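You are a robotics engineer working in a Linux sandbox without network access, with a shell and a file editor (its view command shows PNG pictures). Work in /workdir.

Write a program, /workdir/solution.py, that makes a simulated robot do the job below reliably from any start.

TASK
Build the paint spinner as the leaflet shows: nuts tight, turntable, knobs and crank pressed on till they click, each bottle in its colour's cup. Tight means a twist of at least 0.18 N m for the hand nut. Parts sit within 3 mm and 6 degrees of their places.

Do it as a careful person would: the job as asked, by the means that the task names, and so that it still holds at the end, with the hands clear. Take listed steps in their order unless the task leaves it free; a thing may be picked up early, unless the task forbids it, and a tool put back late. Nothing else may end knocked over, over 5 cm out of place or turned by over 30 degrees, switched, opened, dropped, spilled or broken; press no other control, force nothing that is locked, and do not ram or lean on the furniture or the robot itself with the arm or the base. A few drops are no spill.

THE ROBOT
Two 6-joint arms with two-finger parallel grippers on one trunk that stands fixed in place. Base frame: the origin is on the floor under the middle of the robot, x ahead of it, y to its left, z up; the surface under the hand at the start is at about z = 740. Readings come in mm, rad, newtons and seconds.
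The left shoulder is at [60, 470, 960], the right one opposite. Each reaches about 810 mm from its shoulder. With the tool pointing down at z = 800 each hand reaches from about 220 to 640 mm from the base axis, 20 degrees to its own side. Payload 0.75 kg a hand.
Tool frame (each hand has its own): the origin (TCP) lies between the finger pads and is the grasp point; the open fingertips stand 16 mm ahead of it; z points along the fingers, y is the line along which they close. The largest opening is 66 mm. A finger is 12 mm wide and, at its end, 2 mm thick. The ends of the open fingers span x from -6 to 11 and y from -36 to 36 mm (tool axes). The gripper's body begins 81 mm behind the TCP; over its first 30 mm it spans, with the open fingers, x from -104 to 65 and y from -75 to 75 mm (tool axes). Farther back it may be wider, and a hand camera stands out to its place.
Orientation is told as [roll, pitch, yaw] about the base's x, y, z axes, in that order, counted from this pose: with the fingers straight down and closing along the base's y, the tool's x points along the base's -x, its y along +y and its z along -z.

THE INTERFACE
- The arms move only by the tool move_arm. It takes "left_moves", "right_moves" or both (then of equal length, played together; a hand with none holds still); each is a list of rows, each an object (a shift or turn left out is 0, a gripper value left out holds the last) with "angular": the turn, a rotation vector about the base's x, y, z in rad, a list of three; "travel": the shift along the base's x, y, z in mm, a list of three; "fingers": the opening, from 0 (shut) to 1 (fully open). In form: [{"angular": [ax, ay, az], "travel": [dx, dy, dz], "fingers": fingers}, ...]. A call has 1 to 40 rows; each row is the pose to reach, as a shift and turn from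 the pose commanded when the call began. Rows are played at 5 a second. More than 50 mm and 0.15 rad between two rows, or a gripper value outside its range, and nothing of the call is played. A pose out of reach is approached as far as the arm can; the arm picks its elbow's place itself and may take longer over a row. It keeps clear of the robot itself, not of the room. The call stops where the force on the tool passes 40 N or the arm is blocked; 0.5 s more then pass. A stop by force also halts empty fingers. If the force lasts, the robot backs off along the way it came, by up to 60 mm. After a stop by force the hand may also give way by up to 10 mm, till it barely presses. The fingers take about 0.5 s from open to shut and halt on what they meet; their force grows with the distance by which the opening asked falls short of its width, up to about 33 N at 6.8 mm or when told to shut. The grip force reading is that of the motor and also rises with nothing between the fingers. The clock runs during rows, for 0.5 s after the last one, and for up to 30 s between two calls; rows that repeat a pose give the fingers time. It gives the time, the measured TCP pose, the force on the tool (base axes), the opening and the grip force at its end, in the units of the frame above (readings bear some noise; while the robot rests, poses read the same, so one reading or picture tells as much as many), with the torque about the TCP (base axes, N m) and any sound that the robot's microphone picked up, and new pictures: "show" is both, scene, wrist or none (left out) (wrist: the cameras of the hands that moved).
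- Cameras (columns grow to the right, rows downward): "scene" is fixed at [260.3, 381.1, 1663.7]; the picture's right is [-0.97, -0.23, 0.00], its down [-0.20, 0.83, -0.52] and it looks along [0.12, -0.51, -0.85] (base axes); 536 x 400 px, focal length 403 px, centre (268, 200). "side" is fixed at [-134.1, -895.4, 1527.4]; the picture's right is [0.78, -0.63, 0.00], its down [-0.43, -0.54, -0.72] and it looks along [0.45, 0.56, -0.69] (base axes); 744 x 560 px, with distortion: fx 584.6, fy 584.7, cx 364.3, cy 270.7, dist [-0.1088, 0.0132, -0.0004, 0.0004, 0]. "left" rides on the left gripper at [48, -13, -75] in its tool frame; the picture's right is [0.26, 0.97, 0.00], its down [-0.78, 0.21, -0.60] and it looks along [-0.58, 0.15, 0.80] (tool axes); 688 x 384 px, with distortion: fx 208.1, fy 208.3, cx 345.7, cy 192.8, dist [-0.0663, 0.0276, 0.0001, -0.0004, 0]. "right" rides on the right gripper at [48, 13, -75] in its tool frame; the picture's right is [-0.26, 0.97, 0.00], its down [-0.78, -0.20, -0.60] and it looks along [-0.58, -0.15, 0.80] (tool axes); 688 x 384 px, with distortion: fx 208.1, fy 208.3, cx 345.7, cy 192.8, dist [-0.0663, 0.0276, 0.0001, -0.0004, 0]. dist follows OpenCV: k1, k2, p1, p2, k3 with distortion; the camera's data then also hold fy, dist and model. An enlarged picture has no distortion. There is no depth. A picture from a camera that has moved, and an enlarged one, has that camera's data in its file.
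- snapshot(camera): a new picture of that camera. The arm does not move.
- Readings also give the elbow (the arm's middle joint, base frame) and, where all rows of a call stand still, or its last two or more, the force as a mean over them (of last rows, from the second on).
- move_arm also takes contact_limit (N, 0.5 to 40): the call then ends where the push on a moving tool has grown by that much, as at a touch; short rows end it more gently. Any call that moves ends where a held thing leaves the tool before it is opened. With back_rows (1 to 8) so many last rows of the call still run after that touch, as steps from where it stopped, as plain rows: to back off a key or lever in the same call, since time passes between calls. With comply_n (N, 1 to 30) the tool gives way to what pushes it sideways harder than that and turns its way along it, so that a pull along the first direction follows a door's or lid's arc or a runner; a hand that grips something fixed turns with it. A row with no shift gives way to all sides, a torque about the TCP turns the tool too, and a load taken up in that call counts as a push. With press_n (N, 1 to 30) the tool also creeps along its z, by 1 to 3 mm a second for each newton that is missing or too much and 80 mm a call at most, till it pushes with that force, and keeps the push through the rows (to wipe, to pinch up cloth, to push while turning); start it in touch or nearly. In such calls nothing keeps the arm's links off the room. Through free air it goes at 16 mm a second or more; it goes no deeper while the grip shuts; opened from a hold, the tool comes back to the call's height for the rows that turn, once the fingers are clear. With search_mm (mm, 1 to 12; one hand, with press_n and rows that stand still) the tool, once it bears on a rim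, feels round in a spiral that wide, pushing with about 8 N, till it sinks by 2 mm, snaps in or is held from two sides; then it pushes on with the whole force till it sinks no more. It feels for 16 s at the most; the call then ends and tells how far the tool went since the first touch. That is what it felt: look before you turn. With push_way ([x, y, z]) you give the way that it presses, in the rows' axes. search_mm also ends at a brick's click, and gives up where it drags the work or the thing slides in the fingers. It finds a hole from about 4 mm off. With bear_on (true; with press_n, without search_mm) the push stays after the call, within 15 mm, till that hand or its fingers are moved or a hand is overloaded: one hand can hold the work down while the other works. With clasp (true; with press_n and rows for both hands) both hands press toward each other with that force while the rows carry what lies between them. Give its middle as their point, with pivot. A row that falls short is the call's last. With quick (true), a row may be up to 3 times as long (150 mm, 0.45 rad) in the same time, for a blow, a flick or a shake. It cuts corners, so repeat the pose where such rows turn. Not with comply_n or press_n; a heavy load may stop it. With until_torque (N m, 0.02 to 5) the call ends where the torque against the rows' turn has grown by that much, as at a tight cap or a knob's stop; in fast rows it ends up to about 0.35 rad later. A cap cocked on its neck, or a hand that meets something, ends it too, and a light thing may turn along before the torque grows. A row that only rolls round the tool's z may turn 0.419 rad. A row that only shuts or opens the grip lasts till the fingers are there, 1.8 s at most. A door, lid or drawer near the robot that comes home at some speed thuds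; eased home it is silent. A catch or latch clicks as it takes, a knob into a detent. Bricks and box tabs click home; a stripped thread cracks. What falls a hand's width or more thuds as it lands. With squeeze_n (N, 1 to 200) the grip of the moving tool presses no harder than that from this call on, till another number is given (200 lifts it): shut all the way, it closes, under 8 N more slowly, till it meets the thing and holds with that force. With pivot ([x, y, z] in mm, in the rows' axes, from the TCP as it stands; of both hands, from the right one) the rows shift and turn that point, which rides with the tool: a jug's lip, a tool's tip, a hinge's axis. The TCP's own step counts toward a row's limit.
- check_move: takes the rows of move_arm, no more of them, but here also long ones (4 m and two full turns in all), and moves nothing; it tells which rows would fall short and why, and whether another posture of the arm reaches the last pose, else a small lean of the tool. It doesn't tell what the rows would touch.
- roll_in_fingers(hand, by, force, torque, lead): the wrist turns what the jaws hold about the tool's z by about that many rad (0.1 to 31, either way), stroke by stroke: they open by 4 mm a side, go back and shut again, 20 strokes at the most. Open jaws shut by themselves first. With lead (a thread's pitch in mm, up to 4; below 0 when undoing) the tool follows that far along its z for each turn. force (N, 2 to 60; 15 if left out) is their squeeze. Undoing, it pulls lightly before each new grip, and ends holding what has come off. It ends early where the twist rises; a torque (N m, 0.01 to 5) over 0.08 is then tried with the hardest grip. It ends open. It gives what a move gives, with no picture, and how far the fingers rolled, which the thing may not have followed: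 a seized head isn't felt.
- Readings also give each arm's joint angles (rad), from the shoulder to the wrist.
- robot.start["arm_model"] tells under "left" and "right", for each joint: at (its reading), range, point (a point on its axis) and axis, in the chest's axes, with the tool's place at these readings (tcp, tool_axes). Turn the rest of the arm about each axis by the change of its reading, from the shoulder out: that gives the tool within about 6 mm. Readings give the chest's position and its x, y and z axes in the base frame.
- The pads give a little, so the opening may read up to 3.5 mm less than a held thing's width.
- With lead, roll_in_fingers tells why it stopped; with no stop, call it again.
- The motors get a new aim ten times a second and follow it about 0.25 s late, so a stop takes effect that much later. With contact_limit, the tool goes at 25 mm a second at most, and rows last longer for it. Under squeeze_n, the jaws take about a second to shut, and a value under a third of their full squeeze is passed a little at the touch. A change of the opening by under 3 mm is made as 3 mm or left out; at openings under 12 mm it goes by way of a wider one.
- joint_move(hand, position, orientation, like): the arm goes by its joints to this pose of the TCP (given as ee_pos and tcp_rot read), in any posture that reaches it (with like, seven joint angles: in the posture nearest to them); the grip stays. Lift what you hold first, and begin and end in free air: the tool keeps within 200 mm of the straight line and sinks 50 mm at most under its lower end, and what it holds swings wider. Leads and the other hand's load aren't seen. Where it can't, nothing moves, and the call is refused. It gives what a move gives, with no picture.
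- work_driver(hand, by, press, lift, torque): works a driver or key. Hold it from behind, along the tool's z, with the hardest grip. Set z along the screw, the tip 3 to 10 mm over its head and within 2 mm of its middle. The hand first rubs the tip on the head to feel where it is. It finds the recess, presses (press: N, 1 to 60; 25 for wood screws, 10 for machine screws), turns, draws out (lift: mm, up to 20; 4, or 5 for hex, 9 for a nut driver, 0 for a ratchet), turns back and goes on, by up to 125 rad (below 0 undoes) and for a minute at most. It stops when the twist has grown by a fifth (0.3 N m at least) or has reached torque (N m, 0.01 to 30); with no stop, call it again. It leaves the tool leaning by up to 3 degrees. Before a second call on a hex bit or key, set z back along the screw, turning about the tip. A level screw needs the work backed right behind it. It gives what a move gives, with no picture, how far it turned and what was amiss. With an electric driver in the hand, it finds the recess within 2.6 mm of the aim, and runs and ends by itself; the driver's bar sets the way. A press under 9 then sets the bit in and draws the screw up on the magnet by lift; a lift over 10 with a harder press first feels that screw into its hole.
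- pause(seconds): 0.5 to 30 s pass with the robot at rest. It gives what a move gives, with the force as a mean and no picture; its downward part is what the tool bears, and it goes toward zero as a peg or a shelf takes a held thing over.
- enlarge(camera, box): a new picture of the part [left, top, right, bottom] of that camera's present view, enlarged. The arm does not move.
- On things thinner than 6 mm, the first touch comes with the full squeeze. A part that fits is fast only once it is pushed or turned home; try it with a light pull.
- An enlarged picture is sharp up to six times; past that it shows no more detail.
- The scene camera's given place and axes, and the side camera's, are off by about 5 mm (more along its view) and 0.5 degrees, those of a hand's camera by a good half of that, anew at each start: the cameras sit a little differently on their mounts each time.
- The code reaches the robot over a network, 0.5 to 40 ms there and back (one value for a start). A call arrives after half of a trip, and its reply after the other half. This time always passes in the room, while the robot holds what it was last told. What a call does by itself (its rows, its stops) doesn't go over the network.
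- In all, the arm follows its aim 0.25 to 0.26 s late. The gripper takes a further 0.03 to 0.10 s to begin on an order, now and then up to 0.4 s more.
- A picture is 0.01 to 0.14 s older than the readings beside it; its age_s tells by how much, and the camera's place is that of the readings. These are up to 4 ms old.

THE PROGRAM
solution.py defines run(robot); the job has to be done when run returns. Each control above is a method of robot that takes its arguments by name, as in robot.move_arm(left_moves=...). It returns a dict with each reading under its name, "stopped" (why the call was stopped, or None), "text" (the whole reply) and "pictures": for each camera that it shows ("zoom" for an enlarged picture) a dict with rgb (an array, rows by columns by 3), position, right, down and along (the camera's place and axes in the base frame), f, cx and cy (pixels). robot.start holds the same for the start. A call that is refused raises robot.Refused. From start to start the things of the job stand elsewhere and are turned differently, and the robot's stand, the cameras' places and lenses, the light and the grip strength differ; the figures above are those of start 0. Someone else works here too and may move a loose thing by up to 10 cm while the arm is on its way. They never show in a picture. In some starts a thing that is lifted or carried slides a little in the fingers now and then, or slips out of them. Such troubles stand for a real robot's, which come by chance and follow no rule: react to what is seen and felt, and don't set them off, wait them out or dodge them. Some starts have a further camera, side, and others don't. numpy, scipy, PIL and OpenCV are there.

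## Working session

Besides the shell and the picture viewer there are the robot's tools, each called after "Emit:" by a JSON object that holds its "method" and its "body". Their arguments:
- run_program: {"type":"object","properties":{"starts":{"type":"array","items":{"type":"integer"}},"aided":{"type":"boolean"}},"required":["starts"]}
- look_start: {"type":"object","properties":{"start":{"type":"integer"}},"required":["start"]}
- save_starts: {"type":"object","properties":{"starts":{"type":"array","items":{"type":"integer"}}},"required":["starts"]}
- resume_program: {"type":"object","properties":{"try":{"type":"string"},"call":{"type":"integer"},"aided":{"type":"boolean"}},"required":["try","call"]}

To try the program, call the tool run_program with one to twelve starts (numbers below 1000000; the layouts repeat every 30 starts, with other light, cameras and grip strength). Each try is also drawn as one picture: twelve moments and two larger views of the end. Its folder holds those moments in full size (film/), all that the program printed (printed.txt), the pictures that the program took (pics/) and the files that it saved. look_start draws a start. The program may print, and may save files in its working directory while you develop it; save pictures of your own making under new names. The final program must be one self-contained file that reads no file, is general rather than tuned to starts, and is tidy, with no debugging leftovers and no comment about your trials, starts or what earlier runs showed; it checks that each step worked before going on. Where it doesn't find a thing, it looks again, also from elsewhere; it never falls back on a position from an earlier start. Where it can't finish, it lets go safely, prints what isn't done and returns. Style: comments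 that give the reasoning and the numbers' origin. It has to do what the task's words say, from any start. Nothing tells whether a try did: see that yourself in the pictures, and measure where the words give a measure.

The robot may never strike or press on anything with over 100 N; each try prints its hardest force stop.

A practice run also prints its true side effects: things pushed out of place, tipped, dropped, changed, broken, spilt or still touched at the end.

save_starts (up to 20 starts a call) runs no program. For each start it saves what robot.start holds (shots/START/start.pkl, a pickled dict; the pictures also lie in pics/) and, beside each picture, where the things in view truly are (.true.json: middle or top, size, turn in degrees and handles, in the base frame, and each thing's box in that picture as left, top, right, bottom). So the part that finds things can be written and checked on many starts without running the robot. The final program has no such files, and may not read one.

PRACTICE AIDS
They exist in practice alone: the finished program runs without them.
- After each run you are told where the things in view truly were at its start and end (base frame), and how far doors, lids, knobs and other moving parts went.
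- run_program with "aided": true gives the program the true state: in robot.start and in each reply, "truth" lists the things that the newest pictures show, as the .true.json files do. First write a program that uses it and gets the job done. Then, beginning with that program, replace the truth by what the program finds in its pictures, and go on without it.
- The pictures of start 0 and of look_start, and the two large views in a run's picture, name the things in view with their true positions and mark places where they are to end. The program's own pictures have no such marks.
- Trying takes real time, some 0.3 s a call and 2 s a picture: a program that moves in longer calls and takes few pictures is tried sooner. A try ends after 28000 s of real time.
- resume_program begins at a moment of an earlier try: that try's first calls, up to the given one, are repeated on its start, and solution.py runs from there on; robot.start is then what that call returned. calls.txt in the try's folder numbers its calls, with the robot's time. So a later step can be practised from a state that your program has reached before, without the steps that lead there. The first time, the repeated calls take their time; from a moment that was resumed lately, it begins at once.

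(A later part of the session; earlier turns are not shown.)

```bash
cd /workdir && cat src/e_cal.py src/f_start.py src/h_room.py src/g_find.py
```

```text
# ---------------------------------------------------------------------------------------------
# Calibration. The hands lie some degrees off their readings because each joint's zero is off.
# Sightings of the base from many postures give these zeros and the cameras' places on the hands.
# ---------------------------------------------------------------------------------------------

JOINT_SCATTER = 0.0009      # rad: what a joint's reading errs by, beyond its zero


def calibrate(arms, sightings, base):
    """Sets the arms' offsets and mounts and returns the base's pose, by least squares. A sighting
    is a view, the base's pose in that camera and that pose's covariance in the camera's axes."""
    sigma = np.r_[np.tile([0.05] * 6 + [0.006] * 3 + [3.0] * 3, len(arms)), 10, 1e3, 1e3]
    misfits = []
    for _ in range(6):
        state = np.r_[np.concatenate([np.r_[a.offset, to_twist(inv(a.told_mount) @ a.mount)] for a in arms]), 0, 0, 0]
        H, g, misfits = np.diag(sigma ** -2.0), -state / sigma ** 2, []
        for view, seen, covariance in sightings:
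            arm, k = view.arm, 12 * arms.index(view.arm)
            tool = forward(arm.side, view.q + arm.offset)
            camera = tool @ arm.mount
            M, R = camera @ seen, camera[:3, :3]
            joints = adjoint(pose(None, tool[:3, 3] - M[:3, 3])) @ jacobian(arm.side, view.q + arm.offset)
            J = np.zeros((6, len(sigma)))
            J[:, k:k + 6], J[:, k + 6:k + 12] = joints, adjoint(pose(R, camera[:3, 3] - M[:3, 3]))
            J[2:5, -3:] = -np.eye(3)
            axes, miss = np.kron(np.eye(2), R), difference(M, base)
            W = np.linalg.inv(axes @ covariance @ axes.T + joints @ joints.T * JOINT_SCATTER ** 2)
            misfits.append(miss @ W @ miss)
            W /= 1 + misfits[-1] / 30                   # a false sighting counts for little
            H += J.T @ W @ J
            g -= J.T @ W @ miss
        d = np.linalg.solve(H, g)
        for k, arm in zip((0, 12), arms):
            arm.offset = arm.offset + d[k:k + 6]
            arm.mount = arm.mount @ from_twist(d[k + 6:k + 12])
        base = moved(base, np.r_[0, 0, d[-3:], 0])
    return base, np.array(misfits), np.sqrt(np.diag(np.linalg.inv(H)))


def sight_base(view, base):
    """A sighting of the base from its expected pose, which may be 7 degrees off; or None."""
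    loose = belief(0.1, 25)
    for M in (base, swing_into_place(view, BASE, base, 0.13)):
        M, information = fit([view], BASE, M, loose)
        edges, colours, share = agreement(view, BASE, M)
        if edges > 0.5 and colours > 0.4 and share > 0.4:
            axes = np.kron(np.eye(2), view.pose[:3, :3])
            return view, inv(view.pose) @ M, axes.T @ np.linalg.inv(information + loose / 100) @ axes
    return None


def spot_base(view):
    """A sighting of the base from its plate's colour alone, or None."""
    found = []
    mask = cv2.morphologyEx((view.colour("plate") > 0.5).astype(np.uint8), cv2.MORPH_OPEN, np.ones((5, 5)))
    for outline in cv2.findContours(mask & (1 - view.hidden), cv2.RETR_EXTERNAL, cv2.CHAIN_APPROX_NONE)[0]:
        middle, sides, angle = cv2.minAreaRect(view.at_height(outline[:, 0], PLATE)[:, :2].astype(np.float32))
        if 220 < max(sides) < 420 and 120 < min(sides) < 240:
            for half_turn in (0, 180):
                yaw = np.radians(angle + half_turn + 90 * (sides[0] < sides[1]))
                found.append(sight_base(view, pose(rz(yaw), (*middle, PLATE))))
    found = [sighting for sighting in found if sighting]
    return max(found, key=lambda s: sum(agreement(view, BASE, view.pose @ s[1])[:2]), default=None)


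def looking_from(arm, wrist, X, roll):
    """Joint angles with the wrist at that place and the camera on X."""
    R = swing(-UPWARD, unit(X - wrist)) @ hand_axes(heading(X - SHOULDER[arm.side]) + roll)
    for _ in range(4):
        R = swing(R @ CLEAR_SIGHT, unit(X - wrist - R @ (arm.mount[:3, 3] + (0, 0, HAND)))) @ R
    return arm.joints_for(pose(R, wrist + R[:, 2] * HAND))


def within_range(q):
    return ((q > JOINT_LOW) & (q < JOINT_HIGH)).all(-1)


# Where the wrist goes for the calibration, well above all things on the table: its distance from
# the shoulder, its bearing from the base's (toward the robot's middle), its height and the hand's roll.
CALIBRATION_POSES = [(330, 0, 1130, 0), (450, 0.25, 1170, -0.7), (230, 0.1, 1120, -1.6), (380, -0.1, 1260, -2.4),
                     (300, -0.6, 1130, -0.6), (470, 0, 1220, 0), (430, -0.25, 1150, 0.9), (250, -0.45, 1200, 1.9),
                     (420, 0, 1290, 2.5), (280, 0.4, 1230, 0.6)]
PARKED = {"right": np.array([-0.5, -0.5, 1.9, 0, 1.6, 0]), "left": np.array([0.5, -0.5, 1.9, 0, 1.6, 0])}


class Failure(Exception):
    """A step that can't be done."""


def find_base(arm, views):
    """Looks over the table from high up till the base shows."""
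    for bearing, reach in ((0.5, 480), (0.9, 560), (0.1, 480), (0.5, 680), (0.5, 330), (1.2, 560), (-0.3, 480)):
        way = rz(bearing)[:, 0]
        X = np.r_[(SHOULDER[arm.side] + way * reach)[:2], PLATE]
        arm.swing_to(looking_from(arm, SHOULDER[arm.side] + way * 0.6 * reach + (0, 0, 340), X, 0), WIDE_OPEN)
        view = arm.look(X, 520)
        view.note_wood()
        views.append(view)
        sighting = spot_base(view)
        if sighting:
            M = view.pose @ sighting[1]
            return pose(rz(heading(M[:3, 0])), (*M[:2, 3], PLATE))
    raise Failure("the base wasn't found")


def calibrate_arms(arms, views):
    """Finds the base, calibrates both arms on it and returns its pose."""
    right, left = arms
    left.swing_to(PARKED["left"], WIDE_OPEN)
    base, sightings = find_base(right, views), []
    for arm, inward in ((right, 1), (left, -1)):
        count = len(sightings)
        bearing = heading(base[:3, 3] - SHOULDER[arm.side])
        for reach, aside, height, roll in CALIBRATION_POSES:
            wrist = np.r_[(SHOULDER[arm.side] + rz(bearing + inward * aside)[:, 0] * reach)[:2], height]
            q = looking_from(arm, wrist, base[:3, 3], roll)
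            if within_range(q):
                arm.swing_to(q)
                view = arm.look(base[:3, 3], 300)
                view.note_wood()
                views.append(view)
                sighting = sight_base(view, base)
                if sighting:
                    sightings.append(sighting)
                    base = calibrate(arms, sightings, base)[0]
        if len(sightings) < count + 4:
            raise Failure(f"the {arm.side} hand's camera couldn't be calibrated")
        arm.mount_doubt = 1.2
        arm.swing_to(PARKED[arm.side])
    for view in views:
        view.update()
    return base


# ---------------------------------------------------------------------------------------------
# A map of the table, and of how much room there is above it.
# ---------------------------------------------------------------------------------------------

CELL, MAP_CORNER, MAP_SIZE = 2.0, np.array([40.0, -1100]), (460, 850)
CHART_HEIGHT = 752.0        # every loose part has some of its colour at about this height
PEG_TOP = 758.0             # the wooden pegs on the mats
UNSEEN = 1000.0             # nothing on the table is higher than the leaflet, at 985
PLATFORM, PLATFORM_X, ARM_FOOT = 840.0, 260.0, 100.0    # nearer than that x there is only the robot's own stand
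LEVELS = np.r_[740:752:1, 752:790:2, 790:860:4, 860:1020:15].astype(float)


class Part:
    """A part whose pose rides with its carrier: a hand, the base or nothing."""

    def __init__(self, kind, M):
        self.kind, self.shape, self.carrier, self.local = kind, SHAPES[kind], None, M

    @property
    def M(self):
        return self.local if self.carrier is None else self.carrier.M @ self.local

    def put(self, M, carrier):
        self.carrier, self.local = carrier, M if carrier is None else inv(carrier.M) @ M

    @property
    def middle(self):
        return apply(self.M, self.shape.middle)

    @property
    def points(self):
        return apply(self.M, self.shape.points)


def cells(X):
    return tuple(np.clip((X[..., k] - MAP_CORNER[k]) / CELL + 0.5, 0, MAP_SIZE[k] - 1).astype(int) for k in (0, 1))


def distance_to(mask):
    return np.minimum(cv2.distanceTransform((~mask).astype(np.uint8), cv2.DIST_L2, 5), 1e4) * CELL


def patch_areas(mask):
    """For each cell, the area of the patch that it belongs to."""
    _, labels, stats, _ = cv2.connectedComponentsWithStats(mask.astype(np.uint8))
    return stats[labels, cv2.CC_STAT_AREA] * CELL ** 2 * mask


def footprint(X):
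    """The cells under the convex hull of these points."""
    hull = cv2.convexHull(np.stack(cells(X)[::-1], -1).astype(np.int32))
    return cv2.fillConvexPoly(np.zeros(MAP_SIZE, np.uint8), hull, 1) > 0


def map_to_picture(view, z):
    lens = np.array([[view.f, 0, view.centre[0]], [0, view.f, view.centre[1]], [0, 0, 1]])
    return lens @ view.pose[:3, :3].T @ np.c_[(0, CELL, 0), (CELL, 0, 0), np.r_[MAP_CORNER, z] - view.eye]


def laid_flat(view, image, z):
    """A view's image on the map's grid, as if all that it shows lay at this height."""
    return cv2.warpPerspective((image * (1 - view.hidden)).astype(np.float32), map_to_picture(view, z),
                               MAP_SIZE[::-1], flags=cv2.INTER_LINEAR | cv2.WARP_INVERSE_MAP)


def colour_chart(views, colours):
    """For each colour, the share of the views that show it at each cell. Tall things that only
    look like parts, such as the leaflet's drawings, fall on other cells in each view."""
    seen, chart = 0, dict.fromkeys(colours, 0)
    for view in views:
        seen = seen + laid_flat(view, 1, CHART_HEIGHT)
        for colour in colours:
            chart[colour] = chart[colour] + laid_flat(view, view.colour(colour), CHART_HEIGHT)
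        view.maps.clear()
    return {colour: total / np.maximum(seen, 2.5) for colour, total in chart.items()}


def height_map(views, chart, parts):
    """The heights of all but the parts. Nothing stands in the way of a ray that ends on bare
    table, on a mat or on a known part; two views have to agree on that."""
    steps = np.array([CHART_HEIGHT, 765, 780, 800, 825, 855, 900, 950])
    passes = np.zeros((len(steps),) + MAP_SIZE, np.float32)
    mats = patch_areas(chart["mat"] > 0.5) > 5000               # the leaflet has small patches of their grey
    near_mats = (distance_to(mats) < 25).astype(np.float32)
    for view in views:
        mat = view.colour("mat") * cv2.warpPerspective(near_mats, map_to_picture(view, MAT), tuple(view.size))
        bare = (view.colour("wood") + mat > 0.4).astype(np.uint8)
        for part in parts:
            outline = cv2.convexHull(np.clip(view.project(part.points[::3]), -2e4, 2e4).astype(np.int32))
            cv2.polylines(cv2.fillConvexPoly(bare, outline, 1), [outline], True, 1, 7)
        specks = np.ones((int(9 * view.f / (view.eye[2] - TABLE)) | 1,) * 2)        # paint, print and borders
        bare = cv2.morphologyEx(cv2.morphologyEx(bare, cv2.MORPH_OPEN, np.ones((3, 3))), cv2.MORPH_CLOSE, specks)
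        passes += np.maximum.accumulate([laid_flat(view, bare, z) for z in steps])
        view.maps.clear()
    heights = np.r_[steps, UNSEEN][(passes < 1.5).sum(0)].astype(np.float32)
    wood = patch_areas(chart["wood"] > 0.3)
    pegs = (wood > 0) & (wood < 1200) & ~np.any([footprint(part.points) for part in parts], axis=0)
    low = np.where(distance_to(mats) < distance_to(wood >= 1200) + CELL, np.where(pegs, PEG_TOP, MAT), TABLE)
    heights = np.where(heights > CHART_HEIGHT, heights, low).astype(np.float32)
    near = int((PLATFORM_X - MAP_CORNER[0]) / CELL)
    heights[:near] = np.minimum(heights[:near], PLATFORM)
    for shoulder in SHOULDER.values():
        cv2.circle(heights, [int(k) for k in cells(shoulder)[::-1]], int(ARM_FOOT / CELL), UNSEEN, -1)
    return heights


def with_margin(X, margin):
    return np.c_[X, np.broadcast_to(margin, len(X))]


@cache
def hand_points(opening):
    """Points on the hand, each with the margin that it needs: rows of x, y, z, margin."""
    fingers = np.concatenate(finger_points(opening, np.r_[16:-20:-3, -20:-71:-8]))
    body = [with_margin(box_points(low, high, spacing), spacing / 2)
            for (low, high), spacing in zip(HAND_BOXES, (14, 9, 18, 14, 18, 20))]
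    return np.concatenate([with_margin(fingers, 1 + 0.05 * (TIP - fingers[:, 2]))] + body)


class Room:
    """Tells how far points are, sideways, from whatever is higher than they."""

    def __init__(self, heights, parts):
        self.heights = heights.copy()
        for part in parts:
            X = part.points
            np.maximum.at(self.heights, cells(X), X[:, 2])
        self.field = np.zeros((len(LEVELS) + 1,) + MAP_SIZE, np.uint8)      # in quarters of a mm
        for k, level in enumerate(LEVELS):
            self.field[k + 1] = np.minimum(4 * distance_to(self.heights > level), 255)

    def clearance(self, poses, points):
        """The least room round the points, beyond their margins, at each of the poses."""
        X = points[:, :3] @ np.swapaxes(poses[:, :3, :3], 1, 2) + poses[:, None, :3, 3]
        level = np.searchsorted(LEVELS, X[..., 2] - points[:, 3] + 1)     # the fingertips may just touch the table
        return (self.field[(level, *cells(X))] / 4 - CELL / 2 - points[:, 3]).min(1)


# ---------------------------------------------------------------------------------------------
# Finding the parts.
# ---------------------------------------------------------------------------------------------

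def resting_belief(M, tilt, height=3.0):
    """What is known of a part on the table before it is seen: nearly level, and about how high."""
    return belief((tilt, tilt, 0.5), (15, 15, height))


def merit_of(views, kind, M, others=(), in_view=0.6):
    """How well the views bear a part's pose out: about 0.8 where it is right, under 0.5 elsewhere,
    and less where a smaller share of it than in_view is in the pictures."""
    edges, colours, shares = np.array([agreement(view, SHAPES[kind], M, others) for view in views]).T
    weight = 0.25 if colour_of(kind) in ("black", "white") else 0.5     # these differ little from the mats
    return ((1 - weight) * edges + weight * np.minimum(1.3 * colours, 1)) @ shares / max(shares.sum(), in_view)


def best_phase(views, kind, M, others=()):
    """A gear's pose, turned about its axis to where its teeth are."""
    turns = [M @ pose(rz(2 * np.pi * k / 8 / TEETH[kind])) for k in range(-4, 4)]
    return max(turns, key=lambda N: sum(agreement(view, SHAPES[kind], N, others)[0] for view in views))


def sharpen(views, kind, M, prior, others=(), coarse=True):
    """Fits a part that is within a few mm of its pose, first in pictures in which it is small."""
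    shape, guess = SHAPES[kind], M
    for pixels_a_mm in (0.8, 1.6, 3.5, 9)[0 if coarse else 1:]:
        small = [view.shrunk(int(round(view.scale(M[:3, 3]) / pixels_a_mm))) for view in views]
        if kind in TEETH and pixels_a_mm == 1.6:
            M = best_phase(small, kind, M, others)
            guess = guess @ pose(rz(heading((inv(guess) @ M)[:3, 0])))
        M, information = fit(small, shape, M, prior, (3, 3), others, guess)
    return M, information


def recognise(view, kind, place, reach, rests=None):
    """The best pose for this kind of part within reach of a place, and its merit."""
    shape, tried = SHAPES[kind], []
    small = view.shrunk(int(round(view.scale(place) / np.clip(40 / shape.size, 0.6, 1.5))))
    for rest in rests or RESTS[kind]:
        if rest in (0, 180) and kind not in NOT_ROUND:
            yaws = np.arange(4) * np.pi / 2 / TEETH[kind] if kind in TEETH else [0]
        else:
            yaws = np.radians(np.arange(0, 360, 5 if kind == "bridge" else 45 if rest == 35 else 15))
        for yaw in yaws:
            M = resting(kind, rest, yaw, np.r_[place[:2], (TABLE + MAT) / 2 + 1])
            middle = apply(M, shape.middle)
            M = moved(M, np.r_[0, 0, 0, view.at_height(view.project(place), middle[2]) - middle])
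            tried.append(slide_into_place(small, shape, M, reach))
    best = [sharpen([view], kind, M, resting_belief(M, 0.12))[0] for _, M in sorted(tried, key=lambda t: -t[0])[:3]]
    return max(((merit_of([view], kind, M), M) for M in best), key=lambda t: t[0])


def views_of(views, X, size, count):
    """Those of the views that show a place best: all round it, large and from above."""
    ring = X + size / 2 * np.array([rz(a)[:, 0] for a in np.arange(8) * np.pi / 4] + [0 * UPWARD])
    worth = [view.shows(view.project(ring)).mean() ** 3 * view.scale(X) * unit(view.eye - X)[2] for view in views]
    return [views[k] for k in np.argsort(worth)[::-1][:count] if worth[k] > 0.3 * max(worth)]


def blobs(share, kind):
    """The middles of the patches on a colour's chart that have about the size of this kind."""
    size, width = SHAPES[kind].size, np.ptp(SHAPES[kind].points[:, 1])
    mask = cv2.morphologyEx((share > 0.4).astype(np.uint8), cv2.MORPH_OPEN, np.ones((int(width / 6 / CELL) + 1,) * 2))
    found = []
    for outline in cv2.findContours(mask, cv2.RETR_EXTERNAL, cv2.CHAIN_APPROX_NONE)[0]:
        (column, row), sides, _ = cv2.minAreaRect(outline)
        short, long = (np.sort(sides) + 1) * CELL
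        if short > 0.4 * width and long < 1.3 * size + 20 and (size < 90 or long > size / 2):
            middle = np.r_[MAP_CORNER + np.array([row, column]) * CELL, CHART_HEIGHT]
            found.append((cv2.contourArea(outline) * CELL ** 2 / size ** 2, middle))
    return [middle for _, middle in sorted(found, key=lambda f: -f[0])[:12]]


def find_parts(views, chart, kinds, known):
    """Recognises parts of these kinds, the largest first, apart from the known ones."""
    found = []
    on_table = cv2.blur((chart["wood"] + chart["mat"]).astype(np.float32), (101, 101)) > 0.2
    for kind in sorted(set(kinds), key=lambda kind: (-np.ptp(SHAPES[kind].points[:, :2], axis=0).prod(), kind)):
        taken = distance_to(np.any([footprint(part.points) for part in known + found], axis=0)) < 3
        shape, tried = SHAPES[kind], []
        for place in blobs(chart[colour_of(kind)] * (on_table & ~taken), kind):
            best = views_of(views, place, shape.size + 10, 3)
            for first in best[:2]:
                M = recognise(first, kind, place, 8 + shape.size / 5)[1]
                merits = [merit_of([view], kind, sharpen([view], kind, M, belief(0.03, 2))[0]) for view in best]
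                tried.append((np.mean(merits) - 0.1 / len(merits), M))
            for view in best:
                view.maps.clear()
        fresh = []
        for merit, M in sorted(tried, key=lambda t: -t[0]):
            part = Part(kind, M)
            if merit > 0.45 and all(np.linalg.norm(part.middle - other.middle) > 15 for other in fresh):
                part.merit = merit
                fresh.append(part)
        found += fresh[:kinds.count(kind)]
    return found
```

```bash
cd /workdir && cat src/i_plan.py src/j_bench.py
```

```text
# ---------------------------------------------------------------------------------------------
# Planning: how to hold a part so that the hand can reach, and has room, both where the part is
# and where it goes. A part that is too far away or lies badly is set down on the way.
# ---------------------------------------------------------------------------------------------

class Grip(NamedTuple):
    width: float            # between the pads
    heights: tuple          # where on the part the pads may sit
    floor: float            # how low on it the fingertips may go while it stands
    squeeze: float          # N
    leans: int = 90         # how far the hand may lean from the part's axis, in degrees
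    radius: float = 0.0     # for a wall: how far from the axis it is,
    slope: float = 0.0      # and how far it leans outward, in degrees
    slack: float = 6.0      # the gap at each pad while the hand is open


GRIPS = {
    "crank gear": Grip(18.6, (38,), 12, 25, 60), "double gear": Grip(19.7, (27.5,), 22.2, 30, 60),
    "spindle": Grip(15.9, (42,), 23.5, 25, 120), "spacer": Grip(18, (24, 17), 2, 20, 130),
    "bridge": Grip(46.2, (2.9,), -5, 33, 40, slack=4.5), "nut": Grip(25.2, (10.5,), 2, 25, 60),
    "turntable": Grip(16.8, (12.5,), 4.5, 30, 60), "knob": Grip(26, (12.5,), 3.5, 30, 100),
    "crank": Grip(21.1, (9.5,), 1.5, 30, 60), "grip": Grip(15.7, (16,), 2, 30, 130, slack=5),
    "guard": Grip(3.2, (34,), -99, 30, 60, 71.9, 9.5), "dish": Grip(0.6, (10.5,), -99, 7, 30, 50.8, 45, 4.2),
    **{colour + " bottle": Grip(23.8, (34,), 2, 10, 130) for colour in CUPS},
}
SPINS = np.array([pose(rz(a)) for a in np.radians(np.arange(0, 360, 15))])
LIFT = 60.0         # a hand has to be able to rise this far from where it works
DETOUR = 2.5        # the cost of setting a part down on the way: that of a lean of 55 degrees


def opening_for(kind):
    return GRIPS[kind].width + 2 * GRIPS[kind].slack


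@cache
def holds(kind):
    """The tool's poses in the part's frame, and how much worse each is than a straight, deep hold.
    The hand leans about the line along which it closes, so that both pads lie flat on the part."""
    grip, found = GRIPS[kind], []
    depths = (12,) if kind == "dish" else (3,) if grip.radius else (3, 10, 12.5, 14.3)
    turns = (0, 180) if grip.radius or kind in NOT_ROUND else (0,)
    # Each site: how far along the part, how high, the floor there, the hand's turn, and a cost.
    sites = [(0, height, grip.floor, turn, 0.1 * k) for k, height in enumerate(grip.heights) for turn in turns]
    if kind == "bridge":            # anywhere between the collar and the crank's hole
        sites += [(along, *site[1:4], (along / 50) ** 2) for along in (30, -20, 50) for site in sites]
    if kind == "crank":             # above its arm, the hub can be held from any side
        sites += [(0, 13, 9.3, turn, 1) for turn in range(30, 360, 30)]
    for (along, height, floor, turn, cost), lean in product(sites, np.radians(range(-grip.leans, grip.leans + 1, 10))):
        least = TIP - (height - floor - 7 * abs(np.sin(lean))) / np.cos(lean) if abs(lean) < 1.3 else 0
        for depth in {max(least, depth) for depth in depths}:
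            if depth < TIP - 1.4:
                R = rx(-np.radians(grip.slope)) @ rz(np.radians(turn)) @ ry(-lean) @ DOWN
                found.append((pose(R, (along, grip.radius, height)) @ shift(-1, 0, -depth),
                              cost + min((lean / 0.6) ** 2, 2 + abs(lean)) + 0.3 * (depth / 12.5) ** 6))
    return np.array([G for G, _ in found]), np.array([cost for _, cost in found])


def alike(kind, M):
    """The poses in which a part looks the same as in M; the first has its y level."""
    if kind in NOT_ROUND:
        return M[None]
    return M @ pose(rz(np.arctan2(-M[2, 1], -M[2, 0]))) @ SPINS


def raised(M, height):
    return shift(z=height) @ M


def effort(arm, room, poses, opening, lift=LIFT):
    """How awkward each of an array of tool poses is: infinite if out of reach or in something."""
    flat = poses.reshape(-1, 4, 4)
    q = arm.joints_for(flat)
    good = within_range(q) & within_range(arm.joints_for(raised(flat, lift)))
    clear = np.where(good, 0.0, -1.0)
    for points in (hand_points(opening)[::17], hand_points(opening)):       # a few points rule most poses out
        for some in np.array_split(np.flatnonzero(clear >= 0), good.sum() // 500 + 1):
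            clear[some] = room.clearance(flat[some], points)
    cost = (0.4 * ramp(q[:, 2], 0.8, 0.46) + 0.12 * q[:, 3] ** 2 + ramp(q[:, 4], 0.6, 0.2) + 0.3 * ramp(q[:, 4], 1.9, 2.1)
            + 0.03 * q[:, 5] ** 2 + 0.5 * ramp(abs(q[:, 5]), 2.5, 2.9) + 1.5 * ramp(clear, 5, 0) ** 2 + 0.3 * ramp(clear, 12, 4))
    return np.where(clear >= 0, cost, np.inf).reshape(poses.shape[:-2])


def with_spare(cost, steps):
    """The costs for a hand that also has to be able to turn so many of SPINS' steps each way."""
    return np.max([np.roll(cost, k, -1) for k in range(-steps, steps + 1)], axis=0)


def free_spots(room, usable, kind, shoulders, count):
    """Flat, bare places for a part, with room round them and near these shoulders."""
    radius = SHAPES[kind].size / 2 * (0.9 if GRIPS[kind].radius else 1) + 5
    X = MAP_CORNER + np.stack(np.indices(MAP_SIZE), -1) * CELL
    heights = np.where((room.heights == PEG_TOP) & (kind == "guard"), MAT, room.heights)    # it may stand on a peg
    flat = np.maximum(*(distance_to((heights != floor) | ~usable) for floor in (TABLE, MAT)))
    worth = np.minimum(distance_to(room.heights > PEG_TOP) - radius, 70) + np.minimum(distance_to(room.heights > MAT), radius + 15)
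    for shoulder in shoulders:
        worth -= 0.5 * np.maximum(abs(np.linalg.norm(X - shoulder[:2], axis=-1) - 460) - 90, 0)
    worth[flat < radius] = -np.inf
    spots = []
    while len(spots) < count and worth.max() > -np.inf:
        cell = np.unravel_index(worth.argmax(), MAP_SIZE)
        spots.append(np.r_[X[cell], heights[cell]])
        worth[np.linalg.norm(X - X[cell], axis=-1) < 50] = -np.inf
    return spots


def stops_for(part, M, room, usable):
    """Poses in which a part can be set down on its way."""
    kind, stops = part.kind, []
    if kind == "bridge" and tilt_of(M) < 0.12:                      # back on its rails, turned end for end
        stops.append(M @ pose(rz(np.pi)))
    for shoulders, count in [(SHOULDER.values(), 3)] + [([shoulder], 2) for shoulder in SHOULDER.values()]:
        for k, spot in enumerate(free_spots(room, usable, kind, shoulders, count)):
            stops += [resting(kind, 0, yaw, spot) for yaw in np.radians(range(0, 360, 30 if kind in NOT_ROUND else 360))]
            if tilt_of(M) > 1 and 90 in RESTS[kind] and k == 0:
                stops += [resting(kind, 90, yaw, spot) for yaw in np.radians(range(0, 360, 45))]
    return stops


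class Move(NamedTuple):
    cost: float             # of the whole way to the seat
    arm: Arm
    hold: np.ndarray        # the tool in the frame of the part as it lies
    stop: np.ndarray        # where the part is set down; None for its seat


def plan(arms, part, room, usable, seat_cost, avoid=(), level=False):
    """The first move of the cheapest way for a part to its seat. seat_cost(arm, holds) tells what
    each hold costs there; avoid lists tool poses that failed; level asks for a stop on the way."""
    kind, opening = part.kind, opening_for(part.kind)
    G, own = holds(kind)
    X = part.points
    lowest = X[X[:, 2] < X[:, 2].min() + 1]
    floor = np.median(np.minimum(room.heights[cells(lowest)], MAT))     # surer than the part's height in a picture
    M = raised(part.M, max(floor - X[:, 2].min(), 0) + (kind == "bridge") * 1.5)
    tools = alike(kind, M)[None] @ G[:, None]
    worry = sum(3 * ramp(np.linalg.norm(tools[..., :3, :3] - N[:3, :3], axis=(-2, -1)), 1.0, 0.3) for N in avoid)
    here = np.array([effort(arm, room, tools, opening) + worry for arm in arms])
    leave = here.min(2) + own                                           # for each arm and hold
    arrive = np.array([seat_cost(arm, G) for arm in arms])
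    options = [(leave + arrive + 2 * DETOUR * level, None)]
    if options[0][0].min() > DETOUR + 1:
        stops = stops_for(part, M, room, usable)
        there = np.array([[effort(arm, room, alike(kind, N)[None] @ G[:, None], opening).min(1) for arm in arms]
                          for N in stops]).reshape(len(stops), len(arms), len(G))
        onward = (there + own + arrive).min((1, 2))                     # from each stop to the seat
        second = np.array([(there + own + cost).min((1, 2)) + DETOUR + rest for cost, rest in zip(there, onward)])
        options += [(leave + cost + DETOUR + rest, N)
                    for N, cost, rest in zip(stops, there, np.minimum(onward, second.min(0, initial=np.inf)))]
    cost, stop = min(options, key=lambda option: option[0].min())
    if cost.min() == np.inf:
        raise Failure(f"no hand can bring the {kind} to its place")
    k, hold = np.unravel_index(cost.argmin(), cost.shape)
    return Move(cost.min(), arms[k], inv(M) @ tools[hold, here[k, hold].argmin()], stop)


# ---------------------------------------------------------------------------------------------
# The leaflet's steps.
# ---------------------------------------------------------------------------------------------

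class Step(NamedTuple):
    kind: str
    host: str               # the part that it goes on
    seat: tuple             # its foot's place on the host
    entry: float            # how far above the seat it first has to fit
    spare: int = 0          # how many of SPINS' steps the hand has to be able to turn there, each way


SPACER_TOP, BRIDGE_TOP = 33.9, 39.7
STEPS = [
    Step("crank gear", "base", (CRANK_X, PIN_Y, 0), PIN_TOP),
    Step("double gear", "base", (DOUBLE_X, PIN_Y, 0), PIN_TOP, 1),
    Step("spindle", "base", (SPINDLE_X, PIN_Y, 0), PIN_TOP, 1),
    *(Step("spacer", "base", (x, PIN_Y, 0), POST_TOP) for x in (-POST_X, POST_X)),
    Step("bridge", "base", (0, PIN_Y, SPACER_TOP), POST_TOP - SPACER_TOP),
    *(Step("nut", "base", (x, PIN_Y, BRIDGE_TOP), POST_TOP - BRIDGE_TOP, 1) for x in (-POST_X, POST_X)),
    Step("guard", "bridge", (SPINDLE_X, 0, 5.8), 6.2),
    Step("turntable", "spindle", (0, 0, 53.5), 10.3),
    Step("dish", "turntable", (0, 0, 3), 17.7),
    Step("knob", "turntable", (0, 0, 3.6), 17.1),
    Step("crank", "crank gear", (0, 0, 51.2), 8.8),
    Step("grip", "crank", (THROW, 0, 8.3), 12.7),
    *(Step(colour + " bottle", "base", (*CUPS[colour], 0), CUP_TOP) for colour in CUPS),
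]
# The finger under the dish's rim can't go down into the guard: the dish is let go on the hub, this
# far above its seat and with the held side (its +y) tipped up.
DISH_RELEASE = shift(z=10) @ pose(rx(np.radians(12)))


def seats_for(step, host, base):
    """The poses in which the hand may leave a part on its host, and a cost for each."""
    seat = pose(base[:3, :3], apply(host, step.seat))
    if step.kind == "bridge":
        return seat[None], np.zeros(1)
    if step.kind == "crank":        # it turns freely, but the leaflet shows it pointing along the base
        return seat @ SPINS, 1 - SPINS[:, 0, 0]
    return seat @ SPINS @ (DISH_RELEASE if step.kind == "dish" else np.eye(4)), np.zeros(len(SPINS))


def seat_costs(arm, room, step, seats, G):
    """For each hold and each of the seat's poses."""
    poses, extra = seats
    return with_spare(effort(arm, room, poses[None] @ G[:, None], opening_for(step.kind)), step.spare) + extra


# ---------------------------------------------------------------------------------------------
# The work bench: what is known of it, looking, and moving the hands over it.
# ---------------------------------------------------------------------------------------------

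GOOD_FIT = 0.5


class Bench:
    def __init__(self, robot):
        self.robot = robot
        self.arms = self.right, self.left = Arm(robot, "right"), Arm(robot, "left")
        self.base = self.heights = self.usable = None
        self.parts = []

    def survey_views(self, aside=0.0):
        """Pictures of the whole work area, from above the leaflet's top. The parts lie within
        530 mm of the base to either side; the wall at the table's end is some 300 mm farther."""
        views = []
        for arm in self.arms:
            self.park(*(other for other in self.arms if other is not arm))
            rows = [y for y in self.base.M[1, 3] + aside + np.arange(-420, 430, 120) if (y < 0) == (arm is self.right)]
            for k, y in enumerate(rows):
                for x in (290, 450, 610)[::(-1) ** k]:
                    way = np.array([x, y, 0]) - SHOULDER[arm.side] * (1, 1, 0)
                    reach = np.linalg.norm(way)
                    M = pose(hand_axes(heading(way), np.interp(reach, (250, 450, 560, 720), (-0.05, 0.05, 0.25, 0.35))),
                             SHOULDER[arm.side] + way * min(560 / reach, 1) + (0, 0, 60))
                    arm.swing_to(arm.joints_for(M), WIDE_OPEN)
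                    sight = arm.tool @ arm.mount[:, 3]
                    views.append(arm.look(sight[:3] + 370 * arm.tool[:3, :3] @ CLEAR_SIGHT, 340))
                    views[-1].note_wood()
        return views

    def survey(self):
        """Calibrates the arms, finds all parts and maps the table."""
        high_views, views = [], []
        self.base = Part("base", calibrate_arms(self.arms, high_views))
        for aside in (0, 60):
            views += self.survey_views(aside)
            chart = colour_chart(views, {colour_of(kind) for kind in KIT} | {"wood", "mat"})
            self.parts = find_parts(views, chart, KIT, [self.base])
            if len(self.parts) == len(KIT):
                break
        self.heights = height_map(views + high_views, chart, self.things())
        self.usable = footprint(np.concatenate([part.points for part in self.things()]))    # surely on the table
        for part in self.parts:
            if part.kind == "bridge":
                self.usable &= ~footprint(part.points)                                     # it hides its rails

    def things(self, *without):
        return [part for part in [self.base] + self.parts if part not in without]

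    def room(self, *without):
        return Room(self.heights, self.things(*without, *(arm.load for arm in self.arms)))

    def in_front(self, part):
        """The shapes and poses of what may hide this part."""
        return [(other.shape, other.M) for other in self.things(part)
                if np.linalg.norm(other.middle - part.middle) < (other.shape.size + part.shape.size) / 2 + 90]

    def see(self, views, part, prior, reach=0):
        """Fits a part to these views, from up to reach mm off. Keeps the fit if it is good."""
        others, M = self.in_front(part), part.M
        if reach:
            pixels_a_mm = np.clip(40 / part.shape.size, 0.6, 1.5)
            M = slide_into_place(views[0].shrunk(int(round(views[0].scale(part.middle) / pixels_a_mm))), part.shape, M, reach)[1]
        M = sharpen(views, part.kind, M, prior, others)[0]
        merit = merit_of(views, part.kind, M, others, 0.2)
        if merit > GOOD_FIT:
            part.put(M, part.carrier)
        return merit

    def moving_points(self, arm, opening=None):
        """Points on the hand and on what it holds, in the tool's frame."""
        points = hand_points(round(max(arm.width, opening or 0)))
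        if arm.load is None:
            return points
        X = arm.load.shape.points
        return np.r_[points, with_margin(apply(arm.load.local, X[::len(X) // 600 + 1]), 2)]

    def travel(self, arm, goal, opening=None):
        """Takes the hand straight up, across and straight down to a pose, as low as there is room."""
        room, points, start = self.room(), self.moving_points(arm, opening), arm.tool
        droop = min(4 + gap(start, goal)[0] / 20, 14)       # a long move keeps less well to its way
        routes = []
        for rise, pull in product((0, 12, 30, 55, 85, 120, 170, 230), (0, 0.25)):
            top = max(start[2, 3], goal[2, 3]) + rise
            ends = [raised(M, top - M[2, 3]) for M in (start, goal)]
            inner = [moved(M, np.r_[0, 0, 0, (SHOULDER[arm.side] - M[:3, 3]) * (pull, pull, 0)]) for M in ends]
            corners = [arm.joints_for(M) for M in ([ends[0], *inner, ends[1]] if pull else ends)]
            path = np.concatenate([np.linspace(a, b, int(abs(b - a).max() / 0.025) + 2) for a, b in zip(corners, corners[1:])])
            clear = room.clearance(np.array([raised(forward(arm.side, q), -droop) for q in path]), points).min()
            routes.append((min(clear, droop), ends, corners))
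            if clear >= droop:
                break
        _, ends, corners = max(routes, key=lambda route: route[0])
        if ends[0][2, 3] > start[2, 3] + 1:
            arm.move(ends[0], 20)
        for q in corners[1:]:
            arm.swing_to(q, opening)
        if ends[1][2, 3] > goal[2, 3] + 1:
            arm.move(goal, 20)

    def park(self, *arms):
        for arm in arms:
            M = forward(arm.side, PARKED[arm.side])
            if gap(arm.tool, M)[0] > 60:
                if self.heights is None:
                    arm.swing_to(PARKED[arm.side])
                else:
                    self.travel(arm, M)

    def use(self, arm):
        self.park(*(other for other in self.arms if other is not arm))
        return arm

    def nearer_arm(self, X):
        reach = [np.linalg.norm((X - SHOULDER[arm.side])[:2]) for arm in self.arms]
        return self.right if reach[0] < max(reach[1], 620) else self.left

    def look_from_above(self, arm, X, distance, yaws=(0, 0.6, -0.6, 1.2, -1.2), leans=(0.2, 0, 0.45, -0.2, 0.7)):
        """Takes the camera to the first of these viewpoints on X that the arm can reach."""
        room, bearing = self.room(), heading(X - SHOULDER[arm.side])
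        poses = np.array([arm.viewpoint(X, distance + farther, hand_axes(bearing + yaw, lean))
                          for farther in (0, 50, 120) for yaw in yaws for lean in leans])
        good = within_range(arm.joints_for(poses)) & (room.clearance(raised(poses, -15), hand_points(WIDE_OPEN)) > 10)
        self.travel(arm, poses[good.argmax() if good.any() else -1], None if arm.load else WIDE_OPEN)

    def inspect(self, part):
        """Measures a loose part from close by. Tells whether it is still there."""
        arm = self.use(self.nearer_arm(part.middle))
        self.look_from_above(arm, part.middle, 165 + part.shape.size / 3)
        view = arm.look(part.middle, 1.1 * part.shape.size + 45)
        merit = self.see([view], part, resting_belief(part.M, 0.12), 15)
        if merit < 0.65:
            other, M = recognise(view, part.kind, part.middle, 20)
            if other > max(merit, GOOD_FIT):
                merit = other
                part.put(M, None)
        if merit < GOOD_FIT:
            return False
        # A slight tilt can't be told from none in one picture, and most parts stand or lie level.
        axis = part.M[:3, 2]
        level = unit(axis * (1, 1, 0)) if abs(axis[2]) < 0.5 else UPWARD
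        M = pose(swing(axis, level) @ part.M[:3, :3], part.M[:3, 3])
        M = moved(M, np.r_[0, 0, 0, part.middle - apply(M, part.shape.middle)])
        M = sharpen([view], part.kind, M, resting_belief(M, 0.004), self.in_front(part))[0]
        if merit_of([view], part.kind, M, self.in_front(part)) > merit - 0.04:
            part.put(M, None)
        return True
```

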